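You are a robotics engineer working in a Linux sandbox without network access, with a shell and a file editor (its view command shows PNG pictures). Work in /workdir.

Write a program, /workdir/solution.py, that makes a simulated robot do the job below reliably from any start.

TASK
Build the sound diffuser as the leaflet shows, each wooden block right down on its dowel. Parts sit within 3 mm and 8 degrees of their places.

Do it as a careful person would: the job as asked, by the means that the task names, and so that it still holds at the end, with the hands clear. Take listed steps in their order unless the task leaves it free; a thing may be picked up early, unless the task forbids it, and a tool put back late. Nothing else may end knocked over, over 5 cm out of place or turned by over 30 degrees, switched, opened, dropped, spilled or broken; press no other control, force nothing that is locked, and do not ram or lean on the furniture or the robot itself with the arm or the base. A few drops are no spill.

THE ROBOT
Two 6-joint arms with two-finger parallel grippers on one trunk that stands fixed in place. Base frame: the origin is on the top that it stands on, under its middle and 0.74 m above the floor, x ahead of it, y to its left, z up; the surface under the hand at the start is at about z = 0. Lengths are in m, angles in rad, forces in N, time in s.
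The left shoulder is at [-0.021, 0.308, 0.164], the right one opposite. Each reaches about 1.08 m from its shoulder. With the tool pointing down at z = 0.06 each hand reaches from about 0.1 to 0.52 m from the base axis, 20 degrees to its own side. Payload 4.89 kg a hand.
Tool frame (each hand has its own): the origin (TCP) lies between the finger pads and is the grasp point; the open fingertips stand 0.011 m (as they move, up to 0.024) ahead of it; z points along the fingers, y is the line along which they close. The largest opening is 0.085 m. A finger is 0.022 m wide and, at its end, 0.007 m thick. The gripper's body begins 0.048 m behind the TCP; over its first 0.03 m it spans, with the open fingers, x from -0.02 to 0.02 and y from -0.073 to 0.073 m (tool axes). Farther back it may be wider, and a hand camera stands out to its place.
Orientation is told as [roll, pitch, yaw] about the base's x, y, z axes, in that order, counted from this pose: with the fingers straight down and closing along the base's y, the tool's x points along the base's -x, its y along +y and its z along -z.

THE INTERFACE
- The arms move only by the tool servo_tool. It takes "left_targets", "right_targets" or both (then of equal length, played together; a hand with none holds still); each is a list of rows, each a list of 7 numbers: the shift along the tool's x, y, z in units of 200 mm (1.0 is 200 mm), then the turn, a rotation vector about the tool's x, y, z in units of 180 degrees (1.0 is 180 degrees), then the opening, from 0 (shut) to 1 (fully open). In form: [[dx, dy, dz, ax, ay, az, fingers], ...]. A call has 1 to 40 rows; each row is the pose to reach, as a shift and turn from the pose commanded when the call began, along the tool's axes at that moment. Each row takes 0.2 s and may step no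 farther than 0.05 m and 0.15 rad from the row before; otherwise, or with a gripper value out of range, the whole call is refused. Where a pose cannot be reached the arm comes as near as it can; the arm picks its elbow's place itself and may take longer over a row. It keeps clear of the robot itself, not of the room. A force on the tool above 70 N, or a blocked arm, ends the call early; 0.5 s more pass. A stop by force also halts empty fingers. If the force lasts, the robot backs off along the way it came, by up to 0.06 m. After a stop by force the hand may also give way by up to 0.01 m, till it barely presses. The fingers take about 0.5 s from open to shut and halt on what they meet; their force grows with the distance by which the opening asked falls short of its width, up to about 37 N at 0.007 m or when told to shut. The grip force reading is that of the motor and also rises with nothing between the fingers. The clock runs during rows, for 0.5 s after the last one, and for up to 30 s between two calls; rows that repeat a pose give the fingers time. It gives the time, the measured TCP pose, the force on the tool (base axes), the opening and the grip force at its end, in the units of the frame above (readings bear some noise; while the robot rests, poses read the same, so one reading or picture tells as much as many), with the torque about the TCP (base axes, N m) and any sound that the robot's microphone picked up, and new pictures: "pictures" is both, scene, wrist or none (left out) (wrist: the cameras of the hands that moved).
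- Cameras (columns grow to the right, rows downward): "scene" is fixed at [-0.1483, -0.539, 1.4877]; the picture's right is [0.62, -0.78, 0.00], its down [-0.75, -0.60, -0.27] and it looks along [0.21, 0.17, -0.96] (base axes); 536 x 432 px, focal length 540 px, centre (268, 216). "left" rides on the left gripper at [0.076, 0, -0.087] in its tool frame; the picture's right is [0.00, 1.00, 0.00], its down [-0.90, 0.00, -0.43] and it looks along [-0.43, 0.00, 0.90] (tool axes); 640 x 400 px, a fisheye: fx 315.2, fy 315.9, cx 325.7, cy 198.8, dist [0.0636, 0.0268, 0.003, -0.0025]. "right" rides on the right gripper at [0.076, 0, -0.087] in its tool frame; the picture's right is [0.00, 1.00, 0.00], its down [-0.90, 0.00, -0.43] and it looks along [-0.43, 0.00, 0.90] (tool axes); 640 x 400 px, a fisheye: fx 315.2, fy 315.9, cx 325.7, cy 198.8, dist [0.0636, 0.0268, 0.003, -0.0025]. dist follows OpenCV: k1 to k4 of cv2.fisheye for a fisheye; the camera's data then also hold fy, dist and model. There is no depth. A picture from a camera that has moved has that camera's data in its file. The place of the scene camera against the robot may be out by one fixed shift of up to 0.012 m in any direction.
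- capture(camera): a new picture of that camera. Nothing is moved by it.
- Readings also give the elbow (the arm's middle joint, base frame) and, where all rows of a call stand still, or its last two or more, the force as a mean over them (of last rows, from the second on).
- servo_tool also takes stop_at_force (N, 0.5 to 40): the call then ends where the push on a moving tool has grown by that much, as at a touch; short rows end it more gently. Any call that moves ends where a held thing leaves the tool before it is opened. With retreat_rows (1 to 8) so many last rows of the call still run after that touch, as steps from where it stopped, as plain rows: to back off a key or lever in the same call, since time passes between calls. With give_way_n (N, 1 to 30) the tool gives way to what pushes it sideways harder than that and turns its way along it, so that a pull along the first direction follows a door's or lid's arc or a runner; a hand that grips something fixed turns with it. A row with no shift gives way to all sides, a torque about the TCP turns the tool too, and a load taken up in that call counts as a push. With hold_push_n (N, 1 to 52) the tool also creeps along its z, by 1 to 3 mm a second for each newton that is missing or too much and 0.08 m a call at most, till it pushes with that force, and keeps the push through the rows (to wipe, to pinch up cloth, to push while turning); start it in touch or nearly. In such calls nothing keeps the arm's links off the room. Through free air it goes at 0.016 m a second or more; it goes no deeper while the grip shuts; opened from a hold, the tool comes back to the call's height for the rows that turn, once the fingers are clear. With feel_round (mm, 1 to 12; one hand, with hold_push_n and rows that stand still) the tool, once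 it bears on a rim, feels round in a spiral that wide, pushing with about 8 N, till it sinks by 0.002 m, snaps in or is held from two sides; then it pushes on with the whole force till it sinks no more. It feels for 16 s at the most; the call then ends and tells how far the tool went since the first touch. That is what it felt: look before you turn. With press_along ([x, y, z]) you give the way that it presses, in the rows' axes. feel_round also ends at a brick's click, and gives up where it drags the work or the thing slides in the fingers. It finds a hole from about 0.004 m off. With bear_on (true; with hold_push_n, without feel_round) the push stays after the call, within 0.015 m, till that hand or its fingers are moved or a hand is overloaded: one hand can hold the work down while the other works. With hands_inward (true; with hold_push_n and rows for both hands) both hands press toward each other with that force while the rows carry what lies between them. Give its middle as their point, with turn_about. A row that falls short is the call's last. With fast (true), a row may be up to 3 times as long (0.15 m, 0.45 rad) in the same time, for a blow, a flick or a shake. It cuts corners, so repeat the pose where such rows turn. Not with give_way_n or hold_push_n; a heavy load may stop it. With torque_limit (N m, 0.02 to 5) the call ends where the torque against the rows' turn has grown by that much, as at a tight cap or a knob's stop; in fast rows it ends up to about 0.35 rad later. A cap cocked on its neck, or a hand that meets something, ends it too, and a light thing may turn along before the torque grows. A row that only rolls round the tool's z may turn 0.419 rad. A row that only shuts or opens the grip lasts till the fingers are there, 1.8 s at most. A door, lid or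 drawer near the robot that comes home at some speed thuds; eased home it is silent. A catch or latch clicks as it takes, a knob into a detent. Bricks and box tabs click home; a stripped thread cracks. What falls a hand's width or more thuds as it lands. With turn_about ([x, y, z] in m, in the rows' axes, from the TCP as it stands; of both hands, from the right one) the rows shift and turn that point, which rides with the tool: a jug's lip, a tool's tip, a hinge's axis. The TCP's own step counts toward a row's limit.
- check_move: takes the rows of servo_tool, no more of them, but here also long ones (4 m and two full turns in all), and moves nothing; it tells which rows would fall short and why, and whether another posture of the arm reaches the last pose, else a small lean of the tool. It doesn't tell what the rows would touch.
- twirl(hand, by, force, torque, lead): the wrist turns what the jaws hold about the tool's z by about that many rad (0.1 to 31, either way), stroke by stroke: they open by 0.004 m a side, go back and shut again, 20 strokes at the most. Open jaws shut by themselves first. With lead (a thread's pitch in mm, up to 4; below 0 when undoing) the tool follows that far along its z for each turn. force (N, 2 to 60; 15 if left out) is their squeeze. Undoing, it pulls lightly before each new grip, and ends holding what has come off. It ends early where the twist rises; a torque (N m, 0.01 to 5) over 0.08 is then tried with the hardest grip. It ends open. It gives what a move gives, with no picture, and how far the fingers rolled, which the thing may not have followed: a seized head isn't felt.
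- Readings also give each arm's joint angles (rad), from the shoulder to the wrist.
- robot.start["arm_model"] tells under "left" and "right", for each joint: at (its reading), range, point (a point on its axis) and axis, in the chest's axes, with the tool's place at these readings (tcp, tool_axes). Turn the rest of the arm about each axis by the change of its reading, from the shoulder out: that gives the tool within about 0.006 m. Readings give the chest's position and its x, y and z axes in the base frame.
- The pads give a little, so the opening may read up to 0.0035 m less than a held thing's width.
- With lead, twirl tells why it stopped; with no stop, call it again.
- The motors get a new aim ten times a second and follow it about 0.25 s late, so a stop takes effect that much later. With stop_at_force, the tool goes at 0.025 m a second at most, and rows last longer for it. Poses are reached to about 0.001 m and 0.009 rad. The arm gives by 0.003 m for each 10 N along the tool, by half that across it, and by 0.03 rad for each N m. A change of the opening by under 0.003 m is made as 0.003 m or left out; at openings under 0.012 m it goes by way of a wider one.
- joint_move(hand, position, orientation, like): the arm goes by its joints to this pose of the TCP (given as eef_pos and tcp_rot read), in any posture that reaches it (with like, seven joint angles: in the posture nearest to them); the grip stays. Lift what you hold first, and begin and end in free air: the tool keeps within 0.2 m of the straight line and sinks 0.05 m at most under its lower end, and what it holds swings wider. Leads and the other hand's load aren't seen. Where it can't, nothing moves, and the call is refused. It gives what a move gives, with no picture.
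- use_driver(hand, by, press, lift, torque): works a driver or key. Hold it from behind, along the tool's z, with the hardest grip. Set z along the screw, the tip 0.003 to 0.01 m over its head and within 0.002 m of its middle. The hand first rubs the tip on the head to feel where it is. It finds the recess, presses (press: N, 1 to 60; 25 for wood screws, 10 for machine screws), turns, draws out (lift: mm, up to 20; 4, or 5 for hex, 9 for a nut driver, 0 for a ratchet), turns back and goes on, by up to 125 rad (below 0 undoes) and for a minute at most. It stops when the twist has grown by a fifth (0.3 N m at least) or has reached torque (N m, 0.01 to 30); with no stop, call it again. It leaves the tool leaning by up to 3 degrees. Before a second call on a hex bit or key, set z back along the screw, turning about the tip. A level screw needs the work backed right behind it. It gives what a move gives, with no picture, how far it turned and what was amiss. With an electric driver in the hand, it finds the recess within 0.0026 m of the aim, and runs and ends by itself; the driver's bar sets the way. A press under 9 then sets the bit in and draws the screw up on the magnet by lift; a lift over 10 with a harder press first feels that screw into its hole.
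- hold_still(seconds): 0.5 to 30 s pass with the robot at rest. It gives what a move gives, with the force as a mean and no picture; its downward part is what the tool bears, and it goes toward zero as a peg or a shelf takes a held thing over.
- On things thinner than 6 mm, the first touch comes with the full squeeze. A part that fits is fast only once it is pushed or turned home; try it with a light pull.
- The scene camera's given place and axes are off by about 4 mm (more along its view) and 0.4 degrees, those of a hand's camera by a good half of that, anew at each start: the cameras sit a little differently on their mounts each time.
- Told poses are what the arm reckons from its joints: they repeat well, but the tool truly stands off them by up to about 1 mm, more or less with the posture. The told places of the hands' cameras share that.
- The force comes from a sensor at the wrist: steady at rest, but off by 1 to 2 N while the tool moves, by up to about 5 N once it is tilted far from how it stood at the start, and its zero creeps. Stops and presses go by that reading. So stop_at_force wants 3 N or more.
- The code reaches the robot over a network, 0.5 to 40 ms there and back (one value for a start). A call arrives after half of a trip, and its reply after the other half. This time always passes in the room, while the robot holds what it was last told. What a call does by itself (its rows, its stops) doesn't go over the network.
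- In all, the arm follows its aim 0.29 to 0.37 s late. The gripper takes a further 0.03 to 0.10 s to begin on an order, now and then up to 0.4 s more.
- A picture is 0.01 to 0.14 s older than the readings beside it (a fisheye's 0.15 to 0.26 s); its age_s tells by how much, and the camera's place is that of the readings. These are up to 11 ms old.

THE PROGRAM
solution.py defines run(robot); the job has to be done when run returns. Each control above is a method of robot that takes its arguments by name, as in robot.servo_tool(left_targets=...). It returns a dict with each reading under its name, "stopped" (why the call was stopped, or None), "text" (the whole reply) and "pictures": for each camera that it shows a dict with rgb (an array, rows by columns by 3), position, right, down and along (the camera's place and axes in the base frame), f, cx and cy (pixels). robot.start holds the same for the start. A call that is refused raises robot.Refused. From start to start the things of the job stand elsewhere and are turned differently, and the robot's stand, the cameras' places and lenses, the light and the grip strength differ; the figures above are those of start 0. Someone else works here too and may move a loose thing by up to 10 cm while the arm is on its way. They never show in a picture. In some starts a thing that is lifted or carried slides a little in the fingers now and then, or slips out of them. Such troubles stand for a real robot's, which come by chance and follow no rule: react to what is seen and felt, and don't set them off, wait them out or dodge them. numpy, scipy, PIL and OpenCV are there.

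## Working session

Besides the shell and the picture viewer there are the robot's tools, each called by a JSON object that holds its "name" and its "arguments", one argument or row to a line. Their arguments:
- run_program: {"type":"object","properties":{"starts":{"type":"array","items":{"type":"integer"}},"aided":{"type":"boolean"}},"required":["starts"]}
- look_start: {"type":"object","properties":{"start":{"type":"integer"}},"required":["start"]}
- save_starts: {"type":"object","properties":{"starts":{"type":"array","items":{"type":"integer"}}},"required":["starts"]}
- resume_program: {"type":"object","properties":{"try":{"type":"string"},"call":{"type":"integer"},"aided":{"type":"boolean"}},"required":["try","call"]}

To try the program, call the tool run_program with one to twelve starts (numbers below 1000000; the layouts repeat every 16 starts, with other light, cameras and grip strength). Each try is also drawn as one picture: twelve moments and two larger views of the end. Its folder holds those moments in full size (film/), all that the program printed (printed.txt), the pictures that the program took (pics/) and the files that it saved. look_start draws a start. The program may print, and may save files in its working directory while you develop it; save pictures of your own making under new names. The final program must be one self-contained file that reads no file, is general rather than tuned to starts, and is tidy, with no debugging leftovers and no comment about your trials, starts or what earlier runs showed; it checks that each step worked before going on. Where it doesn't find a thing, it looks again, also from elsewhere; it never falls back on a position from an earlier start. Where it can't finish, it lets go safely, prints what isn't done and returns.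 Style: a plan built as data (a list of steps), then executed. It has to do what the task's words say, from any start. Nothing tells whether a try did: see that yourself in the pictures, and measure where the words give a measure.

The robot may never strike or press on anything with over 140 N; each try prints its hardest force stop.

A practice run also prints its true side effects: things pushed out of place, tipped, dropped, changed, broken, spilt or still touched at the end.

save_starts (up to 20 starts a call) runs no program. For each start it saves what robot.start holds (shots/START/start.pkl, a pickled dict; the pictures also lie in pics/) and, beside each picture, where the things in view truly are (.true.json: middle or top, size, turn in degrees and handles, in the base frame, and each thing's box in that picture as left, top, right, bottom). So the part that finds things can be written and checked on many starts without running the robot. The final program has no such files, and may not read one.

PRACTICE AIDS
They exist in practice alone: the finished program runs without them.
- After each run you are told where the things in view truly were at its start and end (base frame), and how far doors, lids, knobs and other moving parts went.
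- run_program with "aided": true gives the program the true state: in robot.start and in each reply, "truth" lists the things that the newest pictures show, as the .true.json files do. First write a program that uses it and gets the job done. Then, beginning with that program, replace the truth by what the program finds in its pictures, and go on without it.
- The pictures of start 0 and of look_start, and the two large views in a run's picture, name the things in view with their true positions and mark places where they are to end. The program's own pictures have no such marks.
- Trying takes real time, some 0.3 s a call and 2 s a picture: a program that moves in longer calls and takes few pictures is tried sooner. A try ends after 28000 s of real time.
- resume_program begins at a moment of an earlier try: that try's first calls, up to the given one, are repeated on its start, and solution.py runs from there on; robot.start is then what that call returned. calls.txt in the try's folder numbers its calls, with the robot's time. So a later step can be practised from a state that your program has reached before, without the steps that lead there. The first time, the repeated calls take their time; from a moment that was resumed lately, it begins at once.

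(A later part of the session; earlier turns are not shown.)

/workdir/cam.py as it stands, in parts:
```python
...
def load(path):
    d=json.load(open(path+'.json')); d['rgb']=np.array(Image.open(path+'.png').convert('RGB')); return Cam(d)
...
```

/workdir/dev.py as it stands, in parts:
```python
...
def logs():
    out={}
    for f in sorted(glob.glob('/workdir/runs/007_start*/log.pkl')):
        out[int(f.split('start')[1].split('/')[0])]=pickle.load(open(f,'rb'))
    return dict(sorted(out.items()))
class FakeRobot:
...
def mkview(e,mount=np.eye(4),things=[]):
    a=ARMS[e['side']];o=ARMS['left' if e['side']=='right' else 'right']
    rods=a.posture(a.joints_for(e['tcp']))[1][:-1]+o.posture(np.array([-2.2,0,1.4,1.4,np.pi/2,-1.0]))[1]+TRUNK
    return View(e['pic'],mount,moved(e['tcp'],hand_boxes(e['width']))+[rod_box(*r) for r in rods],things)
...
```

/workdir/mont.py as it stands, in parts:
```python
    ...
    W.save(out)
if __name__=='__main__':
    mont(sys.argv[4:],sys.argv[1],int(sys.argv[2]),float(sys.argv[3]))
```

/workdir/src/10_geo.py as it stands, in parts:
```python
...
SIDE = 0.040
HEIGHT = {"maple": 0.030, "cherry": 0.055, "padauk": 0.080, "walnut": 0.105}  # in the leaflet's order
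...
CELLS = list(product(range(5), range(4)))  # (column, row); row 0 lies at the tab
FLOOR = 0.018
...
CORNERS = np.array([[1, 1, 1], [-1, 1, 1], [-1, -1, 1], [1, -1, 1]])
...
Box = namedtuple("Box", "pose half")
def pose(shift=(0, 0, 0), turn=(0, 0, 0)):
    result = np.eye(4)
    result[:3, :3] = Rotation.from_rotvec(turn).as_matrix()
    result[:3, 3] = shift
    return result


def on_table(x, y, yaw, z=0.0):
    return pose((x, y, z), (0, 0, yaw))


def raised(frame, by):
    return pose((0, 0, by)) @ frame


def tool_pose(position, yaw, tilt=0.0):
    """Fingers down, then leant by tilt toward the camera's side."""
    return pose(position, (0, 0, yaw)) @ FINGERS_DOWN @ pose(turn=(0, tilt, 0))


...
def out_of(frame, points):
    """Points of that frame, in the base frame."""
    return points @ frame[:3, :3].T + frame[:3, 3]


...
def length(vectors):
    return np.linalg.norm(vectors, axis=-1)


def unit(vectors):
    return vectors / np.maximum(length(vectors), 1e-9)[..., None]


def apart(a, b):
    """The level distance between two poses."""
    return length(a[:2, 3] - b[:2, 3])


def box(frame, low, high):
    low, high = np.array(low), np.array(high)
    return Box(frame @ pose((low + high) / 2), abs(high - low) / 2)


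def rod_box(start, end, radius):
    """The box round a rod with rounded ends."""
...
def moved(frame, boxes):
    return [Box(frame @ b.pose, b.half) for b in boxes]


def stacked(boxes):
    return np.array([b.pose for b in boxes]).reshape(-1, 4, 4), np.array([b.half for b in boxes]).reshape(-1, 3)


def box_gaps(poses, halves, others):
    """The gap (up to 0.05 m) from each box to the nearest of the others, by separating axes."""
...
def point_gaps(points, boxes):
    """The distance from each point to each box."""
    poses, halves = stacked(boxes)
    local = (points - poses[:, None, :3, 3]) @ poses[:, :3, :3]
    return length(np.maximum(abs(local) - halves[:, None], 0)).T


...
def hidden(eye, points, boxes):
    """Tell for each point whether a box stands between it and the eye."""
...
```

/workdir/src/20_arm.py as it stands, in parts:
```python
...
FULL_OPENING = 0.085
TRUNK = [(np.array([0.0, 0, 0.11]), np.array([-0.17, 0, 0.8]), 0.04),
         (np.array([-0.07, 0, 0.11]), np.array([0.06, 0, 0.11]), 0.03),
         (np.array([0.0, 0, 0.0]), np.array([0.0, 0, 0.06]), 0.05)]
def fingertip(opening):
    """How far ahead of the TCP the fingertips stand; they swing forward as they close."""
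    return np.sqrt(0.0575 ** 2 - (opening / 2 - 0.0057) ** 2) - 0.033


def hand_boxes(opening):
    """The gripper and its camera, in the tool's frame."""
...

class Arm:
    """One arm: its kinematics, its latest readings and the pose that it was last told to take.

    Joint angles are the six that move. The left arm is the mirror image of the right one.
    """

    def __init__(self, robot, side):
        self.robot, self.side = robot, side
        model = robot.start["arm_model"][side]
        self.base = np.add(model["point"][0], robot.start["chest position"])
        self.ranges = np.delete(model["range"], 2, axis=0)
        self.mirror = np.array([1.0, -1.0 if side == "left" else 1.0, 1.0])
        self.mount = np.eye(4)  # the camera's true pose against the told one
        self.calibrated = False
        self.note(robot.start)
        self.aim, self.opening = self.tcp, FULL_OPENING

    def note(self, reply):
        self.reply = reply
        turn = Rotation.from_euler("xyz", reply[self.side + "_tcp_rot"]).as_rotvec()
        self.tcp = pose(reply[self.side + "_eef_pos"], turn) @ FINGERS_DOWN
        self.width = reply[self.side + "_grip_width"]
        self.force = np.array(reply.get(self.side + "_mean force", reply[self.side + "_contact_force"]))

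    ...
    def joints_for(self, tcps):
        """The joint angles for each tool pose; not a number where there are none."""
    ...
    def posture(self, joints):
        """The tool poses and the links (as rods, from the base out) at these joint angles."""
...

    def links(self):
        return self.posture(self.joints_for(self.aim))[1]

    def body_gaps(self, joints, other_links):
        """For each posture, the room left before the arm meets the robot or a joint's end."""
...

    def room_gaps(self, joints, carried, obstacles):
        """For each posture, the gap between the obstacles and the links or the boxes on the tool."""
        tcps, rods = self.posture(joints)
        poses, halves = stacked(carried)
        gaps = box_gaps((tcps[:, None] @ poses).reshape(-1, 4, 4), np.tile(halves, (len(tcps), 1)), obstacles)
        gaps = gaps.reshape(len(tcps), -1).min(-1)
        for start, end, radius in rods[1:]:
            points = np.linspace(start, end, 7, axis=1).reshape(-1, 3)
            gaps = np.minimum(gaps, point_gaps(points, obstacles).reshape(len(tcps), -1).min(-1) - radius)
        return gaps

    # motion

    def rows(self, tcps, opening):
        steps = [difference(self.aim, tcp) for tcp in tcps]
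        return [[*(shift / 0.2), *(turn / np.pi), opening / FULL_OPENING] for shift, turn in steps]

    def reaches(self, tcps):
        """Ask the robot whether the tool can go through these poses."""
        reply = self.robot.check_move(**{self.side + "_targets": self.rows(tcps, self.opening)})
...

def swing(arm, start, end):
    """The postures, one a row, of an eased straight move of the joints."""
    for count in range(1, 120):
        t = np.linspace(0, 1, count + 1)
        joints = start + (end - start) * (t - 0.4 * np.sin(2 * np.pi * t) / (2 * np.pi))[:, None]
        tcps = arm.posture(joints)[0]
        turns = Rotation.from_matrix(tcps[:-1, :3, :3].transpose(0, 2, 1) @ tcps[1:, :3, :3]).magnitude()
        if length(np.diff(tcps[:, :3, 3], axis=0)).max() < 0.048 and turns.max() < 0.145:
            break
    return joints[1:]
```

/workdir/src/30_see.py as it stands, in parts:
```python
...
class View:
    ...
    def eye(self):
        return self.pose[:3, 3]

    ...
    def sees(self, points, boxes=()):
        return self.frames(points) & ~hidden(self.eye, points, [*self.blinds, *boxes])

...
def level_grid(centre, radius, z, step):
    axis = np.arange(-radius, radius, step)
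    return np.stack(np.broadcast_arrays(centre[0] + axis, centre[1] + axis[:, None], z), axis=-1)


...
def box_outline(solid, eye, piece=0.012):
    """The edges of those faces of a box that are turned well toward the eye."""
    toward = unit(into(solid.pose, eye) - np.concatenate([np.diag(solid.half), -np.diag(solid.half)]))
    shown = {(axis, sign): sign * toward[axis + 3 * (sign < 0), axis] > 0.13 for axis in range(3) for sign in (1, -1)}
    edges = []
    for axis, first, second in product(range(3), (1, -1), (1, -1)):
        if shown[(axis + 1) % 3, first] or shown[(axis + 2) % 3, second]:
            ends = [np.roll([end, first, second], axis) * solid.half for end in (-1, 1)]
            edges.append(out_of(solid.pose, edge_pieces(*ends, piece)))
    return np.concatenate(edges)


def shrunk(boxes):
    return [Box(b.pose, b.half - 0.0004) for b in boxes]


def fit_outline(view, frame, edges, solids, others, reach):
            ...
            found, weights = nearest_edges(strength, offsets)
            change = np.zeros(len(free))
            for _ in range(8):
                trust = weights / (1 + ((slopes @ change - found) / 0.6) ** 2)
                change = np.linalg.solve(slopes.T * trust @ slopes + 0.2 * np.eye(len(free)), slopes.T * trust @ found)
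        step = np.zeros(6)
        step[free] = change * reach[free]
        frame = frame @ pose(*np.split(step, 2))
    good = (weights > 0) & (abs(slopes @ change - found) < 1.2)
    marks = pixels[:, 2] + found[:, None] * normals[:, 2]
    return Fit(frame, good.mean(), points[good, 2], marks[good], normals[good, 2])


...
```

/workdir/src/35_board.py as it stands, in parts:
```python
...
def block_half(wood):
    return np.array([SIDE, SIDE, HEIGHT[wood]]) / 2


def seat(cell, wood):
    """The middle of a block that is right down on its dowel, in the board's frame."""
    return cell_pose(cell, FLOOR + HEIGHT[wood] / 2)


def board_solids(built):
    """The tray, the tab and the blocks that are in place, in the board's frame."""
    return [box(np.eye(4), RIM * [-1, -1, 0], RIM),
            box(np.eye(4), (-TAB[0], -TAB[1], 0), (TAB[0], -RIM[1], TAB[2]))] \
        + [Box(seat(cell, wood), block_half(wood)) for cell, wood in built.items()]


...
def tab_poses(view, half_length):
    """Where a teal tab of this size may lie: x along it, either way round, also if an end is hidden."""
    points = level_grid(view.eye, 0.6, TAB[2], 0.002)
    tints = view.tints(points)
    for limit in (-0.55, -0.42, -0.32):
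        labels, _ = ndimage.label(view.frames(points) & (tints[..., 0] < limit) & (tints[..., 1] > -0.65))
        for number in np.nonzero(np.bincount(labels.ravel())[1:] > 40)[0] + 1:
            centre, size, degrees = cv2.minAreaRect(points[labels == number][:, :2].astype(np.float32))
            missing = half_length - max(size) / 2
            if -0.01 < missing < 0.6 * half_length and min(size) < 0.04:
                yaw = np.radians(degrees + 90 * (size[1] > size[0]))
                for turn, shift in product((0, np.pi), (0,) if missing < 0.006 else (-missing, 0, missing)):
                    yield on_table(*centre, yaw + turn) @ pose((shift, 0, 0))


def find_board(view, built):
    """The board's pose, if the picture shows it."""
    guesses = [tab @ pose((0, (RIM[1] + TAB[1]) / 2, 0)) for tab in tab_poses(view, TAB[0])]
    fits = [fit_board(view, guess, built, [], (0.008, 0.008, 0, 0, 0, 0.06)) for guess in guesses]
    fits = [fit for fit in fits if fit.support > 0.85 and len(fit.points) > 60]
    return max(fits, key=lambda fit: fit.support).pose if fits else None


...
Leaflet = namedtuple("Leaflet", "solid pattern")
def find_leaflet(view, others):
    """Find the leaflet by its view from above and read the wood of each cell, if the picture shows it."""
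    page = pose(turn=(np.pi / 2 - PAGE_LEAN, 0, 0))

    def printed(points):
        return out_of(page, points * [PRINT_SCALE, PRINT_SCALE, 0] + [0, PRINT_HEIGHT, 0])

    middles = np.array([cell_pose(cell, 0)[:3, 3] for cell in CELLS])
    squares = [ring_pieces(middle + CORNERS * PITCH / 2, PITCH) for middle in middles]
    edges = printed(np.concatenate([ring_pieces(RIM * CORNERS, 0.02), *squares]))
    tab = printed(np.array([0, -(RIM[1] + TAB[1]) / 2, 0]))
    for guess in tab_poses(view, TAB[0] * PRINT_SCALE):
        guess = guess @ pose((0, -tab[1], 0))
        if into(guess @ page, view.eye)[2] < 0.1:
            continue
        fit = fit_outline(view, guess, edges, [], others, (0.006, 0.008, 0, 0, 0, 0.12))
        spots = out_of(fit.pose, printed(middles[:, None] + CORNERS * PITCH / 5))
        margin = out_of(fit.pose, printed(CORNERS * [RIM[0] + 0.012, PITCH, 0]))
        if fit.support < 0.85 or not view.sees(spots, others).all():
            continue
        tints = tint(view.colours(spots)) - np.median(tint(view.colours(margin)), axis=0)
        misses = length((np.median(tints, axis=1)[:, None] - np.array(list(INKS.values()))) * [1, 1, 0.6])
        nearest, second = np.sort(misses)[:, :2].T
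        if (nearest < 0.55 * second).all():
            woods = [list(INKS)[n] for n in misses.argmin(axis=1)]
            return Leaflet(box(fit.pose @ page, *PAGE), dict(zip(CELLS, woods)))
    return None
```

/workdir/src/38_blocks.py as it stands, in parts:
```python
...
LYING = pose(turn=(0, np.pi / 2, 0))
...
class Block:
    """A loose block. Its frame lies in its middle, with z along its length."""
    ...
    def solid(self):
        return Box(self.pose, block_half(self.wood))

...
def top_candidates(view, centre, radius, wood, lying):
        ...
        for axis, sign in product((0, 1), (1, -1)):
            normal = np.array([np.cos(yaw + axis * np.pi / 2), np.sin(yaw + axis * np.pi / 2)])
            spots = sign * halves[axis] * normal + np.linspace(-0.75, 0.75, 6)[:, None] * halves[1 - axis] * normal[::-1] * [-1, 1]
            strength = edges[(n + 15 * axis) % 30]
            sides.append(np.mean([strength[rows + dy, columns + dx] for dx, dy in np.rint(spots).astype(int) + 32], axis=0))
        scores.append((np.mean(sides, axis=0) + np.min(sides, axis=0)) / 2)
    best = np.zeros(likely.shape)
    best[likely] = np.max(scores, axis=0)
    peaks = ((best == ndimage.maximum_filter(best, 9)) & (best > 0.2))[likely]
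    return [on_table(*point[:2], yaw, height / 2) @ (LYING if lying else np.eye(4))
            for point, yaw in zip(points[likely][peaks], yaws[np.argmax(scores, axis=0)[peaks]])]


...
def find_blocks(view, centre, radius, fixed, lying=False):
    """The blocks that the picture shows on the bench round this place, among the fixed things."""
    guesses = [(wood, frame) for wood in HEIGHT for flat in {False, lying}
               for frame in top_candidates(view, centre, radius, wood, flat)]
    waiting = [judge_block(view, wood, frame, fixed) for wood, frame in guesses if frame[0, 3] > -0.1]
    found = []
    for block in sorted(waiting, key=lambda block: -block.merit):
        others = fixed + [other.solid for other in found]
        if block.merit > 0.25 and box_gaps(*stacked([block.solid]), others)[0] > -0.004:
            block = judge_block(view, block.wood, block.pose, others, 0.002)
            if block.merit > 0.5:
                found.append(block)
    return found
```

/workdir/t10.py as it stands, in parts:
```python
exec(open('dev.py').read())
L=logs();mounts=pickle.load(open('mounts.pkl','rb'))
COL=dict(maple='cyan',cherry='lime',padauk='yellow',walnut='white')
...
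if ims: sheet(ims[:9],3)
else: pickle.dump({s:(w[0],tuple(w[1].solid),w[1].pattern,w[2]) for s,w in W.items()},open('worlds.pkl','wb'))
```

View /workdir/v/a.png

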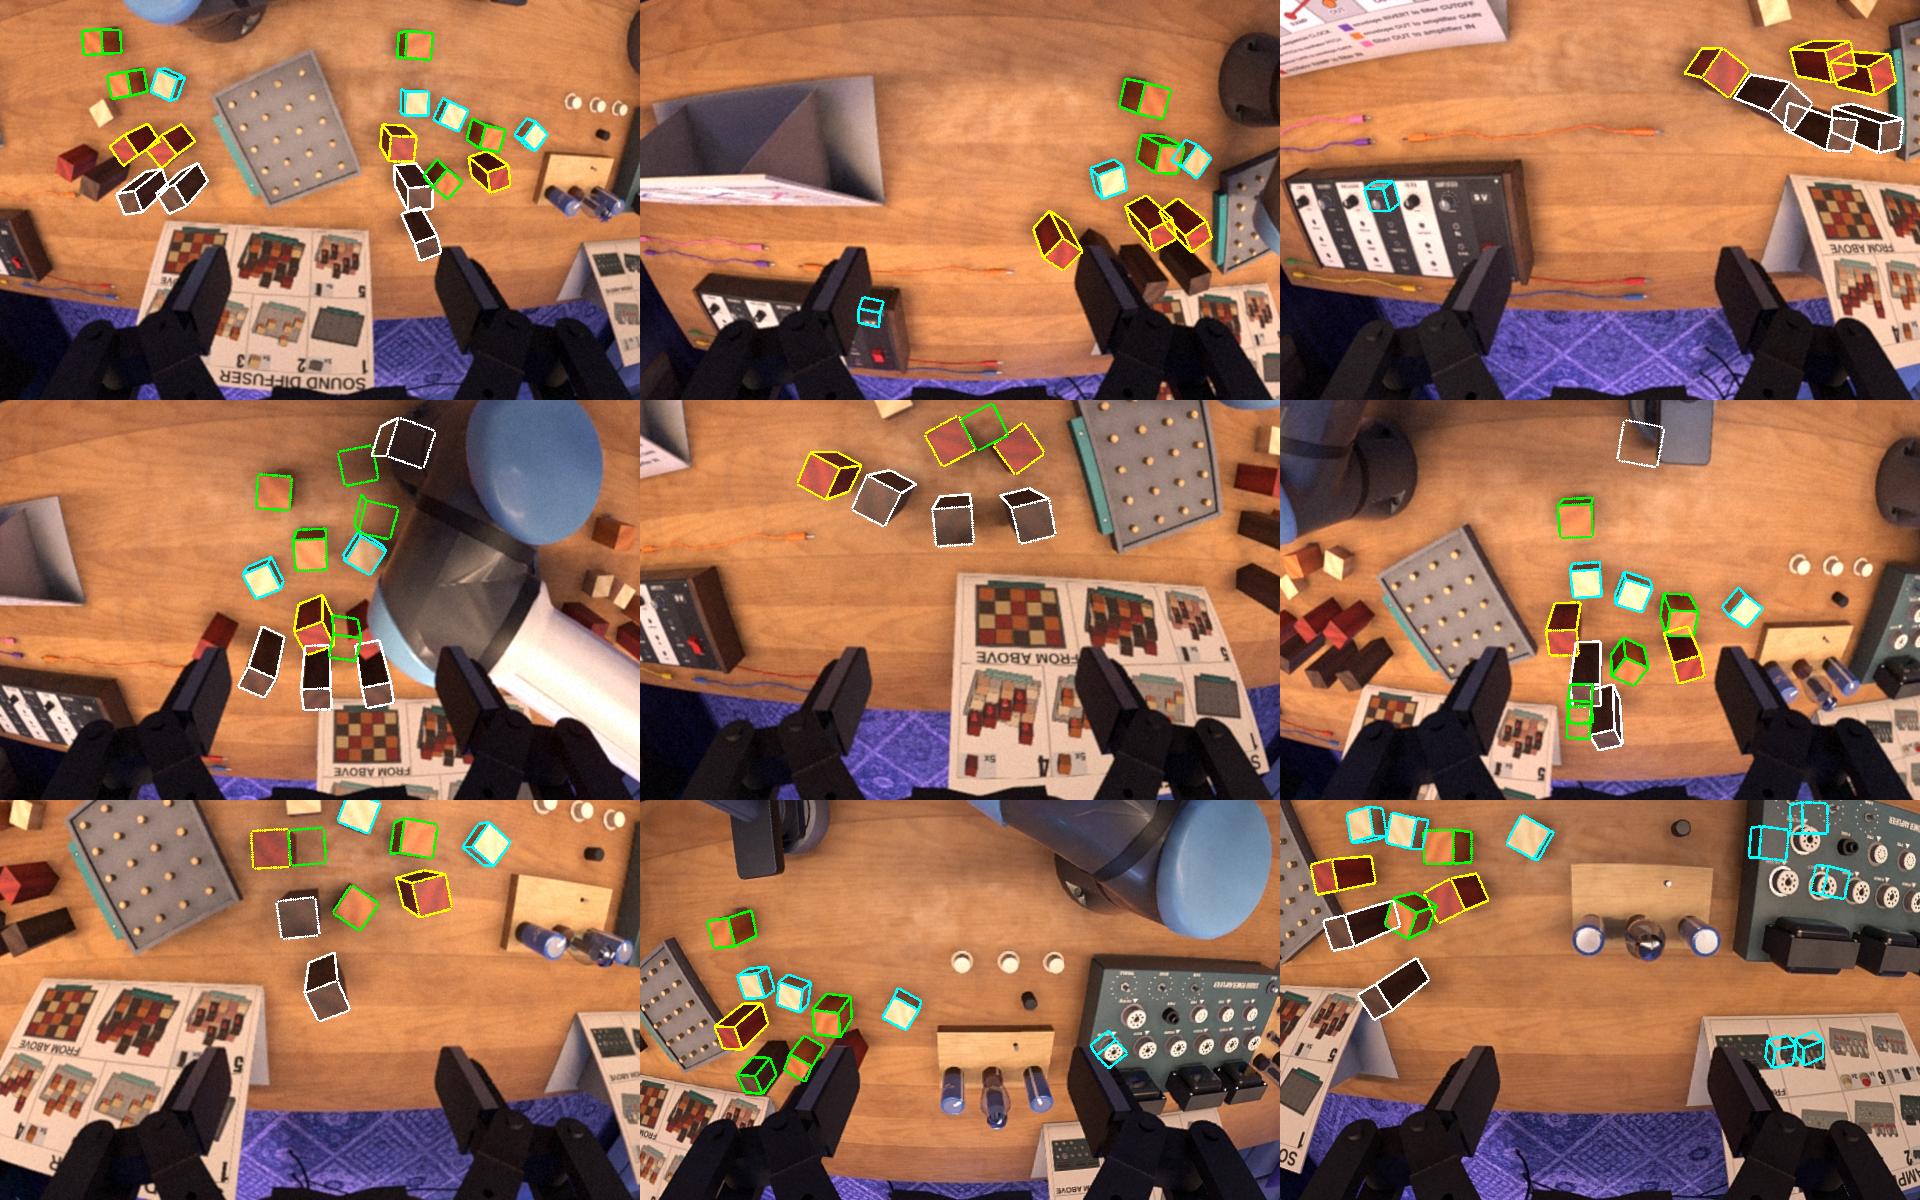

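```bash
cd /workdir && python3 - <<'E'
s=open('src/30_see.py').read()
s=s.replace("good = (weights > 0) & (abs(slopes @ change - found) < 1.2)","good = (weights > 0.42) & (abs(slopes @ change - found) < 0.9)")
open('src/30_see.py','w').write(s)
s=open('src/38_blocks.py').read()
s=s.replace("(best > 0.2))","(best > 0.24))").replace("block.merit > 0.5","block.merit > 0.4")
open('src/38_blocks.py','w').write(s)
E
cat > t11.py <<'E'
exec(open('dev.py').read())
L=logs();mounts=pickle.load(open('mounts.pkl','rb'));W=pickle.load(open('worlds.pkl','rb'))
T=[];Fa=[];t=time.time();n=0
for s,log in L.items():
    board,leaf,_,blocks=W[s];fixed=moved(board,board_solids({}))+[Box(*leaf)];boxes=[Box(p,block_half(w)) for w,p in blocks]
    for e in log:
        if e['tag'] not in('first','blocks'): continue
        v=mkview(e,mounts.get((s,e['side']),[np.eye(4)])[0],fixed);n+=1
        F=find_blocks(v,(0.27,v.eye[1]),0.4,fixed)
        for w,p in blocks:
            top=out_of(p,CORNERS*block_half(w))
            m=[b for b in F if b.wood==w and apart(b.pose,p)<.008]
            if v.sees(top,shrunk(boxes)).all() and abs(p[1,3]-v.eye[1])<.36: T.append((round(m[0].merit,2) if m else 0,s,w,round(length(v.eye[:2]-p[:2,3]),2),round(v.eye[2],2)))
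        Fa+=[(round(b.merit,2),s,b.wood,b.pose[:2,3].round(2).tolist(),round(b.distance,2)) for b in F if not any(b.wood==w and apart(b.pose,p)<.008 for w,p in blocks)]
f=lambda l:str(l).replace('np.float64','')
print(len(T),np.percentile([t[0] for t in T],[1,5,10,25,50]),(time.time()-t)/n);print(f(sorted(T)[:25]));print(len(Fa),f(sorted(Fa)[::-1][:14]))
E
python3 t11.py
```

```text
462 [0.5661 0.6405 0.71   0.7725 0.84  ] 2.5516274992157433
[((0.52), 6, 'padauk', (0.29), (0.43)), ((0.53), 6, 'padauk', (0.23), (0.54)), ((0.54), 6, 'walnut', (0.31), (0.43)), ((0.56), 2, 'walnut', (0.31), (0.43)), ((0.56), 5, 'walnut', (0.31), (0.43)), ((0.57), 6, 'padauk', (0.25), (0.43)), ((0.59), 0, 'walnut', (0.37), (0.53)), ((0.59), 6, 'walnut', (0.34), (0.43)), ((0.59), 11, 'padauk', (0.17), (0.43)), ((0.59), 11, 'padauk', (0.43), (0.43)), ((0.6), 5, 'walnut', (0.41), (0.54)), ((0.6), 6, 'walnut', (0.3), (0.43)), ((0.6), 11, 'walnut', (0.31), (0.43)), ((0.6), 11, 'walnut', (0.33), (0.54)), ((0.61), 6, 'padauk', (0.34), (0.43)), ((0.61), 6, 'walnut', (0.22), (0.43)), ((0.61), 11, 'cherry', (0.3), (0.43)), ((0.61), 11, 'walnut', (0.3), (0.43)), ((0.61), 12, 'walnut', (0.32), (0.43)), ((0.62), 6, 'padauk', (0.3), (0.43)), ((0.63), 6, 'padauk', (0.23), (0.43)), ((0.63), 11, 'walnut', (0.3), (0.43)), ((0.63), 11, 'walnut', (0.4), (0.54)), ((0.64), 11, 'padauk', (0.18), (0.54)), ((0.65), 0, 'walnut', (0.36), (0.42))]
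23 [((0.54), 0, 'cherry', [0.32, -0.55], (0.47)), ((0.53), 5, 'cherry', [0.41, -0.21], (0.53)), ((0.52), 12, 'walnut', [0.44, -0.02], (0.53)), ((0.49), 11, 'maple', [0.32, 0.55], (0.53)), ((0.47), 14, 'maple', [0.22, 0.14], (0.56)), ((0.47), 11, 'cherry', [0.38, -0.55], (0.41)), ((0.47), 2, 'maple', [0.61, 0.58], (0.61)), ((0.46), 10, 'cherry', [0.41, 0.09], (0.66)), ((0.45), 11, 'maple', [0.32, 0.49], (0.49)), ((0.44), 12, 'cherry', [0.41, 0.34], (0.41)), ((0.44), 11, 'maple', [0.5, -1.06], (0.63)), ((0.44), 5, 'maple', [0.49, -1.35], (0.59)), ((0.44), 5, 'cherry', [0.4, 0.14], (0.41)), ((0.43), 11, 'maple', [0.61, 0.57], (0.62))]
```

```bash
cd /workdir
python3 - <<'E'
s=open('src/30_see.py').read()
s=s.replace('''    """The edges of those faces of a box that are turned well toward the eye."""''','''    """The silhouette of a box and the edges of its upper face, as the eye sees them."""''')
s=s.replace('''        if shown[(axis + 1) % 3, first] or shown[(axis + 2) % 3, second]:
''','''        faces = ((axis + 1) % 3, first), ((axis + 2) % 3, second)
        if shown[faces[0]] != shown[faces[1]] or any(shown[a, sign] and sign * solid.pose[2, a] > 0.7 for a, sign in faces):
''')
open('src/30_see.py','w').write(s)
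s=open('src/35_board.py').read()
s=s.replace('''            missing = half_length - max(size) / 2
            if -0.01 < missing < 0.6 * half_length and min(size) < 0.04:
                yaw = np.radians(degrees + 90 * (size[1] > size[0]))
                for turn, shift in product((0, np.pi), (0,) if missing < 0.006 else (-missing, 0, missing)):
                    yield on_table(*centre, yaw + turn) @ pose((shift, 0, 0))
''','''            if abs(half_length - max(size) / 2) < 0.01 and min(size) < 0.04:
                yaw = np.radians(degrees + 90 * (size[1] > size[0]))
                yield from (on_table(*centre, yaw), on_table(*centre, yaw + np.pi))
''').replace("either way round, also if an end is hidden.","either way round.").replace("(0.008, 0.008, 0, 0, 0, 0.06)","(0.01, 0.008, 0, 0, 0, 0.06)")
s=s.replace("fit.support > 0.85 and len","fit.support > 0.7 and len").replace("fit.support < 0.85 or","fit.support < 0.75 or")
open('src/35_board.py','w').write(s)

s=open('src/20_arm.py').read()
a=s.index("def swing(")
s=s[:a]+'''def swing(arm, start, end):
    """The postures, one a row, of an eased straight move of the joints."""
    def eased(count):
        t = np.linspace(0, 1, count + 1)
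        return start + (end - start) * (t - 0.5 * np.sin(2 * np.pi * t) / (2 * np.pi))[:, None]

    tcps = arm.posture(eased(40))[0]
    turns = Rotation.from_matrix(tcps[:-1, :3, :3].transpose(0, 2, 1) @ tcps[1:, :3, :3]).magnitude()
    return eased(int(40 * max(length(np.diff(tcps[:, :3, 3], axis=0)).max() / 0.047, turns.max() / 0.142)) + 1)[1:]


'''
s=s.replace('''    def links(self):
        return self.posture(self.joints_for(self.aim))[1]
''','''    def joints(self):
        """The joint angles at the commanded pose, with whole turns as the arm reads them."""
        joints = self.joints_for(self.aim)
        if np.isnan(joints).any():
            return self.angles
        return joints + 2 * np.pi * np.round((self.angles - joints) / (2 * np.pi))

    def links(self):
        return self.posture(self.joints())[1]
''')
s=s.replace('''        self.width = reply[''','''        self.angles = np.delete(reply[self.side + "_joint angles"], 2)
        self.width = reply[''')
a=s.index("    def room_gaps(");b=s.index("    # motion")
s=s[:a]+'''    def link_gaps(self, joints, obstacles):
        """For each posture, the gap between the links and the obstacles."""
        gaps = np.full(len(joints), 0.05)
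        for start, end, radius in self.posture(joints)[1][1:]:
            points = np.linspace(start, end, 7, axis=1).reshape(-1, 3)
            gaps = np.minimum(gaps, point_gaps(points, obstacles).reshape(len(joints), -1).min(-1, initial=1) - radius)
        return gaps

'''+s[b:]
s=s.replace('''class Arm:''','''def tool_gaps(tcps, carried, obstacles):
    """For each tool pose, the gap between the boxes that ride on the tool and the obstacles."""
    poses, halves = stacked(carried)
    gaps = box_gaps((tcps[:, None] @ poses).reshape(-1, 4, 4), np.tile(halves, (len(tcps), 1)), obstacles)
    return gaps.reshape(len(tcps), -1).min(-1)


class Arm:''')
open('src/20_arm.py','w').write(s)
E
cat > src/40_plan.py <<'E'
# ------------------------------------------------------------------ what is known of the bench

KIT_TOP = FLOOR + max(HEIGHT.values())
BENCH_TOP = box(np.eye(4), (-1, -2, -1), (2, 2, 0))
ROOM_TOP = 0.3  # no thing on the bench is taken to be higher


def slab(top, near=-1.0, right=-2.0, left=2.0):
    return box(np.eye(4), (near, right, -0.5), (2, left, top))


class Bench:
    """The board, the leaflet and the blocks, as last seen."""

    def __init__(self):
        self.board = self.leaflet = None
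        self.built = {}  # wood by cell
        self.blocks = []
        self.extent = []  # the places where the kit's things have been seen

    def fixed(self):
        return (moved(self.board, board_solids(self.built)) if self.board is not None else []) \
            + ([self.leaflet.solid] if self.leaflet else [])

    def things(self, but=None):
        return self.fixed() + [block.solid for block in self.blocks if block is not but]

    def beside(self, margin, top):
        """The bench to both sides of the kit, where other people's things stand."""
        ys = [y for _, y in self.extent]
        return [slab(top, left=min(ys) - margin), slab(top, right=max(ys) + margin)] if ys else [slab(top)]

    def unknown(self):
        """Where the hands must not go, for not having been looked at."""
        return self.beside(0.2, ROOM_TOP) + ([] if self.leaflet else [slab(ROOM_TOP, near=0.42)])

    def lacking(self, wood):
        """How many blocks of this wood are neither in place nor in sight."""
        wanted = list(self.leaflet.pattern.values()).count(wood) - list(self.built.values()).count(wood)
        return wanted - sum(block.wood == wood and not block.missing for block in self.blocks)


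# ------------------------------------------------------------------ planning

GRIP_DEPTH = 0.020  # fingertips stay over a neighbour of the next lower wood
PICK_OPENING, RELEASE_OPENING = 0.058, 0.052
TILTS = (0.0, -0.2, 0.2, -0.4, 0.4, -0.6, 0.6, -0.8, 0.8, -1.0, 1.0)
REST = np.array([-2.2, 0.0, 1.4, 1.4, np.pi / 2, -1.0])
CAMERA, SIGHT = np.array([0.076, 0, -0.087]), unit(np.array([-0.4, 0, 0.92]))  # in the tool's frame
FLIP = pose(turn=(np.pi, 0, 0))

# Take the block, whose frame is start, to end with this grasp; cell is None for a place on the bench.
Move = namedtuple("Move", "arm block grasp start end cell")


def grasp_of(wood, tilt):
    """The tool's pose in the frame of a block that it holds by its top, closing along the block's y."""
    pad = 0.009  # from the fingertip to the middle of the grip
    depth = GRIP_DEPTH - pad * np.cos(tilt) - 0.011 * abs(np.sin(tilt))
    return tool_pose((0, 0, HEIGHT[wood] / 2 - depth), 0, tilt) @ pose((0, 0, pad - fingertip(SIDE)))


def quarters(frame):
    return np.array([frame @ pose(turn=(0, 0, n * np.pi / 2)) for n in range(4)])


def hover(tcps):
    """The poses straight above these, at which the hand and a block from the bench clear the whole kit."""
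    return raised(tcps, KIT_TOP + 0.02)


class Planner:
    """Chooses grasps, places to look from and ways through the air. It moves nothing."""

    def __init__(self, arms, bench):
        self.arms, self.bench = arms, bench
        self.refused = []  # arms and poses that the robot turned down

    def other(self, arm):
        return next(other for other in self.arms if other is not arm)

    def other_links(self, arm):
        """The other arm's links, once it is at rest."""
        other = self.other(arm)
        return other.links() if other.resting else other.posture(REST)[1]

    def change_cost(self, arm):
        return 0.5 * (not self.other(arm).resting) + 0.3 * (not arm.calibrated)

    def body_costs(self, arm, tcps, obstacles):
        """How awkward each pose is for the arm itself; infinite where it cannot be taken."""
        joints = arm.joints_for(tcps)
        gaps = arm.body_gaps(joints, self.other_links(arm))
        if (gaps > 0).any():
            gaps[gaps > 0] = np.minimum(gaps[gaps > 0], arm.link_gaps(joints[gaps > 0], obstacles) - 0.004)
        for side, tcp in self.refused:
            gaps[(side == arm.side) & (abs(tcps - tcp).max(axis=(1, 2)) < 0.02)] = -1
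        return np.where(gaps > 0, 15 * np.maximum(0.02 - gaps, 0), np.inf)

    def descent_costs(self, arm, tcps, obstacles, opening):
        """How awkward it is to come straight down on each pose; infinite where it cannot be done."""
        shape, tcps = tcps.shape[:-2], tcps.reshape(-1, 4, 4)
        costs = np.zeros(len(tcps))
        for share in (0, 1, 0.33, 0.67):
            alive = np.isfinite(costs)
            if alive.any():
                poses = tcps[alive] + share * (hover(tcps[alive]) - tcps[alive])
                costs[alive] = np.maximum(costs[alive], self.body_costs(arm, poses, obstacles))
        alive = np.isfinite(costs)
        if alive.any():
            hand = hand_boxes(opening)
            gaps = tool_gaps(tcps[alive], hand, obstacles + [BENCH_TOP] + self.bench.unknown())
            bulk = tool_gaps(tcps[alive], hand[:3], obstacles + [BENCH_TOP])
            strays = tool_gaps(tcps[alive], hand, self.bench.beside(0.07, KIT_TOP))
            costs[alive] += np.where(gaps > 0.003, 30 * np.maximum(0.012 - gaps, 0), np.inf) \
                + 25 * np.maximum(0.02 - bulk, 0) + np.clip(-30 * strays, 0, 1.5)
        return costs.reshape(shape)

    def options(self, arm, wood, frames, obstacles, opening):
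        """The cost of each tilt (rows) at each of these frames of a block (columns)."""
        grasps = np.array([grasp_of(wood, tilt) for tilt in TILTS])
        leaning = np.array([0.5 * abs(tilt) + 0.15 * (tilt > 0.3) for tilt in TILTS])
        return self.descent_costs(arm, frames @ grasps[:, None], obstacles, opening) + leaning[:, None]

    def cheapest(self, block, starts, ends, cell, obstacles, arms=None):
        """The best move of the block from one of the starts to one of the ends, with its cost."""
        best = np.inf, None
        for arm in arms or self.arms:
            picks = self.options(arm, block.wood, starts, obstacles, PICK_OPENING)
            if np.isfinite(picks).any():
                puts = self.options(arm, block.wood, ends, obstacles, RELEASE_OPENING)
                costs = picks.min(axis=1) + puts.min(axis=1) + self.change_cost(arm)
                n = np.argmin(costs)
                if costs[n] < best[0]:
                    grasp = grasp_of(block.wood, TILTS[n])
                    best = costs[n], Move(arm, block, grasp, starts[picks[n].argmin()], ends[puts[n].argmin()], cell)
        return best

    def next_move(self, wood, cell):
        """The move that fills the cell, or else one that makes way for it."""
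        bench = self.bench
        seats = quarters(bench.board @ seat(cell, wood))
        blocks = [block for block in bench.blocks if block.wood == wood and not block.missing]
        for block in blocks:
            if not block.upright:
                return self.set_aside(block)

        def best_move(obstacles_for):
            moves = [self.cheapest(block, quarters(block.pose), seats, cell, obstacles_for(block)) for block in blocks]
            far_first = [cost - 1.5 * apart(block.pose, bench.board) for (cost, _), block in zip(moves, blocks)]
            return moves[int(np.argmin(far_first))][1]

        move = best_move(bench.things)
        if move:
            return move
        for block in blocks:
            move = self.set_aside(block, lambda spot: self.cheapest(block, quarters(spot), seats, cell, bench.things(block))[1])
            if move:
                return move
        return self.clear_way(wood, [(seats, None)] + [(quarters(block.pose), block) for block in blocks])

    def clear_way(self, wood, stations):
        """Set aside a loose block that keeps the hand from one of these stations."""
        for frames, own in stations:
            if any(np.isfinite(self.options(arm, wood, frames, self.bench.things(own), PICK_OPENING)).any() for arm in self.arms):
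                continue
            costs = np.array([self.options(arm, wood, frames, self.bench.fixed(), PICK_OPENING) for arm in self.arms])
            for index in np.argsort(costs, axis=None)[:np.isfinite(costs).sum()]:
                _, tilt, quarter = np.unravel_index(index, costs.shape)
                hand = moved(frames[quarter] @ grasp_of(wood, TILTS[tilt]), hand_boxes(PICK_OPENING))
                for block in self.bench.blocks:
                    if block is not own and box_gaps(*stacked([block.solid]), hand)[0] < 0.005:
                        move = self.set_aside(block, lambda spot: apart(spot, frames[0]) > 0.17)
                        if move:
                            return move
        return None

    def free_spots(self, block, lying):
        """Frames for the block on the kit's part of the bench, those with most room first."""
        (near, right), (far, left) = np.min(self.bench.extent, axis=0), np.max(self.bench.extent, axis=0)
        height = (SIDE if lying else HEIGHT[block.wood]) / 2
        points = np.array(list(product(np.arange(near, far, 0.03), np.arange(right, left, 0.03), [height])))
        bases = [rod_box(arm.base * [1, 1, 0], arm.base, 0.13) for arm in self.arms] + [rod_box(*rod) for rod in TRUNK]
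        room = point_gaps(points, self.bench.things(block) + bases).min(axis=1)
        worth = np.minimum(room, 0.12) - 0.05 * length(points - block.pose[:3, 3])
        worth[room < 0.035 + lying * HEIGHT[block.wood] / 2] = -1
        spots = []
        while worth.max() > -1 and len(spots) < 16:
            point = points[np.argmax(worth)]
            worth[length(points - point) < 0.05] = -1
            spots.append([pose(point, (0, 0, yaw)) for yaw in np.radians(np.arange(0, 360, 45))])
        return np.array(spots).reshape(-1, 4, 4) @ (LYING if lying else np.eye(4))

    def set_aside(self, block, suits=None):
        """A move to a free spot that suits. A lying block is stood up; one on its head is laid down first."""
        on_head = block.pose[2, 2] < -0.9
        starts = quarters(block.pose @ FLIP if on_head else block.pose)
        spots = self.free_spots(block, on_head)
        if on_head:
            spots = np.concatenate([quarters(spot)[::2] for spot in spots])
        for _ in range(12):
            move = self.cheapest(block, starts, spots, None, self.bench.things(block))[1] if len(spots) else None
            if not move or not suits or suits(move.end):
                return move
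            spots = spots[length(spots[:, :2, 3] - move.end[:2, 3]) > 0.01]
        return None

    def viewpoints(self, target, distance, earlier, arms):
        """Arms and poses from which to look at the target, the best first and unlike the earlier ones."""
        bench, choices = self.bench, []
        tcps = np.array([tool_pose((0, 0, 0), yaw, tilt) for yaw in np.radians(np.arange(0, 360, 30))
                         for tilt in (0.25, -0.05, 0.55, 0.85)])
        sights = tcps[:, :3, :3] @ SIGHT
        eyes = target - distance * sights
        tcps[:, :3, 3] = eyes - tcps[:, :3, :3] @ CAMERA
        patch = level_grid(target, 0.11, target[2], 0.05).reshape(-1, 3)
        free = tool_gaps(tcps, hand_boxes(FULL_OPENING), bench.things() + bench.unknown() + [slab(KIT_TOP)]) > 0.02
        for arm in arms:
            costs = self.body_costs(arm, tcps, bench.things()) + self.change_cost(arm) + 2 * (1 + sights[:, 2])
            for n in np.nonzero(free & np.isfinite(costs))[0]:
                joints = arm.joints_for(tcps[n])
                rods = arm.posture(joints)[1][:-1] + self.other_links(arm) + TRUNK
                cost = costs[n] + 0.08 * length(joints - arm.joints())
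                cost += 3 * hidden(eyes[n], patch, [rod_box(*rod) for rod in rods] + bench.fixed()[2:]).mean()
                cost += sum(np.exp(-(length(eye - eyes[n]) / 0.08) ** 2) + 0.5 * np.exp(-length(across - tcps[n, :3, 1]) ** 2)
                            for eye, across in [(view.eye, view.pose[:3, 0]) for view in earlier])
                choices.append((cost, arm, tcps[n]))
        return [choice[1:] for choice in sorted(choices, key=lambda choice: choice[0])]

    def route(self, arm, goal, carried):
        """The tool poses, one a row, of a way through the air to these joint angles; None if there is none."""
        start, links, things = arm.joints(), self.other(arm).links(), self.bench.things()
        air = things + self.bench.unknown() + [slab(KIT_TOP)]

        def gaps(joints):
            return np.array([arm.body_gaps(joints, links) + 0.004, arm.link_gaps(joints, things) - 0.003,
                             tool_gaps(arm.posture(joints)[0], carried, air) - 0.008])

        def lifted(joints, by):
            higher = arm.joints_for(raised(arm.posture(joints)[0], by))
            return higher + 2 * np.pi * np.round((joints - higher) / (2 * np.pi))

        least = np.minimum(gaps(np.array([start, goal])).min(axis=1) - 0.001, 0)
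        rolls = [roll for roll in goal[5] + 2 * np.pi * np.arange(-1, 2) if abs(roll) < 4.8]
        ends = [np.append(goal[:5], roll) for roll in sorted(rolls, key=lambda roll: abs(roll - start[5]))]
        ways = [[end] for end in ends[:1]]
        for end in ends:
            ways += [[lifted((start + end) / 2, by), end] for by in (0.05, 0.12, 0.22)]
            ways += [[lifted(start, by), lifted(end, by), end] for by in (0.06, 0.15, 0.28)]
        chance = np.random.default_rng(0)
        for end in ends * 40:
            vias = [np.array([joints[0], 0.15, 1.6, 1.75, np.pi / 2, joints[5]]) + chance.normal(size=6) * 0.25
                    for joints in (start, end)]
            ways += [[np.mean(vias, axis=0), end], [*vias, end]]
        for way in ways:
            if np.isfinite(way).all():
                joints = np.concatenate([swing(arm, a, b) for a, b in zip([start] + way, way)])
                if (gaps(joints).min(axis=1) > least).all():
                    return list(arm.posture(joints)[0])
        return None

    def way_to_rest(self, arm, carried):
        """A way to the arm's place of rest, or as far toward it as its shoulder can swing."""
        for pan in np.linspace(REST[0], arm.joints()[0], 6):
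            goal = np.append(pan, REST[1:])
            sweep = np.linspace(np.append(arm.joints()[0], REST[1:]), goal, 20)
            way = arm.link_gaps(sweep, self.bench.things()).min() > 0.003 and self.route(arm, goal, carried)
            if way:
                return way
        return None


E
sed -i 's/        self.calibrated = False/        self.calibrated = self.resting = False/' src/20_arm.py
python3 t10.py | cut -c1-200
cat > sim.py <<'E'
exec(open('dev.py').read())
W=pickle.load(open('worlds.pkl','rb'))
def simulate(board,leaf,pattern,blocks,verbose=True):
    arms=[Arm(FakeRobot(0),k) for k in('right','left')]
    def put(a,T,q=None):
        q=a.joints_for(T);a.aim=T;a.angles=q+2*np.pi*np.round((a.angles-q)/(2*np.pi))
    def run_way(a,way):
        for T in way: put(a,T)
        return len(way)
    bench=Bench();bench.board=board;bench.leaflet=Leaflet(Box(*leaf),pattern);bench.blocks=[Block(w,p) for w,p in blocks]
    bench.extent=[p[:2,3] for w,p in blocks]
    P=Planner(arms,bench)
    for a in arms: a.angles=REST.copy();put(a,a.posture(REST)[0]);a.resting=True
    arms[0].calibrated=True
    out=[];rows=0;t=time.time()
    for wood in HEIGHT:
        cells=sorted([c for c in CELLS if pattern[c]==wood],key=lambda c:-min(length((board@seat(c,wood))[:2,3]-a.base[:2]) for a in arms))
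        for cell in cells:
            for _ in range(6):
                m=P.next_move(wood,cell)
                if m and not P.other(m.arm).resting:
                    o=P.other(m.arm);way=P.way_to_rest(o,hand_boxes(.058))
                    if not way: out.append('NOREST');return False,out
                    rows+=run_way(o,way);o.resting=True
                    if abs(o.angles[0]+2.2)>.01: out.append('[rest %.1f]'%o.angles[0])
                    m=P.next_move(wood,cell)
                if not m: out.append('FAIL %s %s'%(wood,cell));return False,out
                a=m.arm;a.resting=False;a.calibrated=True
                way=P.route(a,a.joints_for(hover(m.start@m.grasp)),hand_boxes(.058))
                if not way: out.append('NOROUTE1 %s'%wood);P.refused.append((a.side,m.start@m.grasp));continue
                rows+=run_way(a,way);bench.blocks.remove(m.block)
                way=P.route(a,a.joints_for(hover(m.end@m.grasp)),hand_boxes(.04)+[Box(np.linalg.inv(m.grasp),block_half(m.block.wood))])
                if not way: out.append('NOROUTE2 %s'%wood);bench.blocks.append(m.block);P.refused.append((a.side,m.start@m.grasp));continue
                rows+=run_way(a,way)
                tilt=np.arctan2(-m.grasp[0,2],-m.grasp[2,2])
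                out.append('%s%s%s%s'%(m.block.wood[0],'L' if a.side=='left' else '','%+.0f'%(tilt*10) if abs(tilt)>.01 else '','' if m.cell else '>'))
                if m.cell: bench.built[cell]=wood;break
                bench.blocks.append(Block(m.block.wood,m.end@FLIP if m.block.pose[2,2]<-.9 else m.end))
            else: out.append('LOOP');return False,out
    out.append('rows %d t %.0f'%(rows,time.time()-t));return True,out
if __name__=='__main__':
    for s,w in W.items():
        ok,out=simulate(*w);print(s,' '.join(out),flush=True)
E
timeout 550 python3 sim.py
```

```text
0 {'maple': 6, 'cherry': 7, 'padauk': 5, 'walnut': 5} err med 0.9 max 2.6 t/view 2.6 m1:0.41 c1:0.42 c1:0.54 w3:0.75 w4:0.80 p5:0.84 w4:0.85 w4:0.85 m3:0.85 c2:0.86 p5:0.89 w4:0.89
2 {'maple': 9, 'cherry': 5, 'padauk': 5, 'walnut': 5} err med 1.2 max 3.2 t/view 2.6 m1:0.40 m1:0.43 m1:0.52 m1:0.54 m2:0.82 w4:0.82 p4:0.85 c3:0.87 m3:0.89 c5:0.89 p5:0.90 m3:0.90
5 {'maple': 7, 'cherry': 8, 'padauk': 5, 'walnut': 5} err med 1.7 max 6.0 t/view 2.6 m1:0.43 c1:0.43 c1:0.44 c1:0.53 m1:0.53 w4:0.82 p4:0.84 p4:0.85 c4:0.86 m4:0.86 m3:0.88 w2:0.88
6 {'maple': 5, 'cherry': 5, 'padauk': 5, 'walnut': 5} err med 1.2 max 3.5 t/view 2.4 w4:0.73 w4:0.77 w3:0.77 w4:0.78 w4:0.79 p4:0.82 p4:0.85 p4:0.88 m2:0.90 c1:0.90 m3:0.91 p4:0.92
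10 {'maple': 7, 'cherry': 7, 'padauk': 5, 'walnut': 5} err med 0.9 max 2.2 t/view 2.5 c1:0.40 c1:0.41 m1:0.45 m1:0.50 p4:0.86 w3:0.86 p4:0.87 m3:0.87 p5:0.88 c2:0.88 c5:0.89 p3:0.89
11 {'maple': 10, 'cherry': 6, 'padauk': 5, 'walnut': 5} err med 2.0 max 3.6 t/view 2.6 m1:0.40 m1:0.44 m1:0.45 c1:0.47 m1:0.47 m1:0.49 m2:0.75 w4:0.80 p4:0.81 p3:0.82 w4:0.83 w3:0.86
12 {'maple': 8, 'cherry': 6, 'padauk': 5, 'walnut': 6} err med 1.6 max 5.1 t/view 2.5 c1:0.44 m1:0.45 m1:0.47 w1:0.52 m1:0.55 p3:0.79 w4:0.79 w3:0.82 w3:0.86 m4:0.86 m1:0.86 m2:0.87
14 {'maple': 9, 'cherry': 5, 'padauk': 5, 'walnut': 5} err med 1.7 max 4.0 t/view 2.4 m1:0.42 m1:0.43 m1:0.44 m1:0.47 p4:0.82 w3:0.83 m1:0.83 p4:0.84 w3:0.85 p3:0.86 m2:0.87 p3:0.88
0 m m m m-2 p> c-2> m-4 c c c c-2 c-6 p p p p p+2 w w w w w-2 rows 1244 t 11
2 m m m c> m+8 p> p> m-4 c c c c-4 FAIL cherry (4, 0)
5 m m m-2 m-2 m-2 c c c c-2 c-4 p p p p-4 p-4 w w-2 w w-2 w-4 rows 954 t 7
6 m m-2 m m-4 p> m+8> m-4 c c c c-4 FAIL cherry (4, 0)
10 m m m-2 mL-2> m-2 p> w> c-2> m-4 c c c c c-4 p p p p p-4 w w w w+2 w-4 rows 1360 t 13
11 m m m-2 m-2 p> p> c-2> m-4 c c c-2 c w> c-4 p p p p p-2 w w w w w-4 rows 1206 t 10
12 m m m m+2 p> w> m+4 c c c-2 c c-4 p p p p p+8 w w w w w-10> [rest 0.2] w-8> w-4 rows 1157 t 8
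14 m m m mL cL> mL-2 cL cL cL cL c-2 p p p p p w w w w w rows 1268 t 9
```

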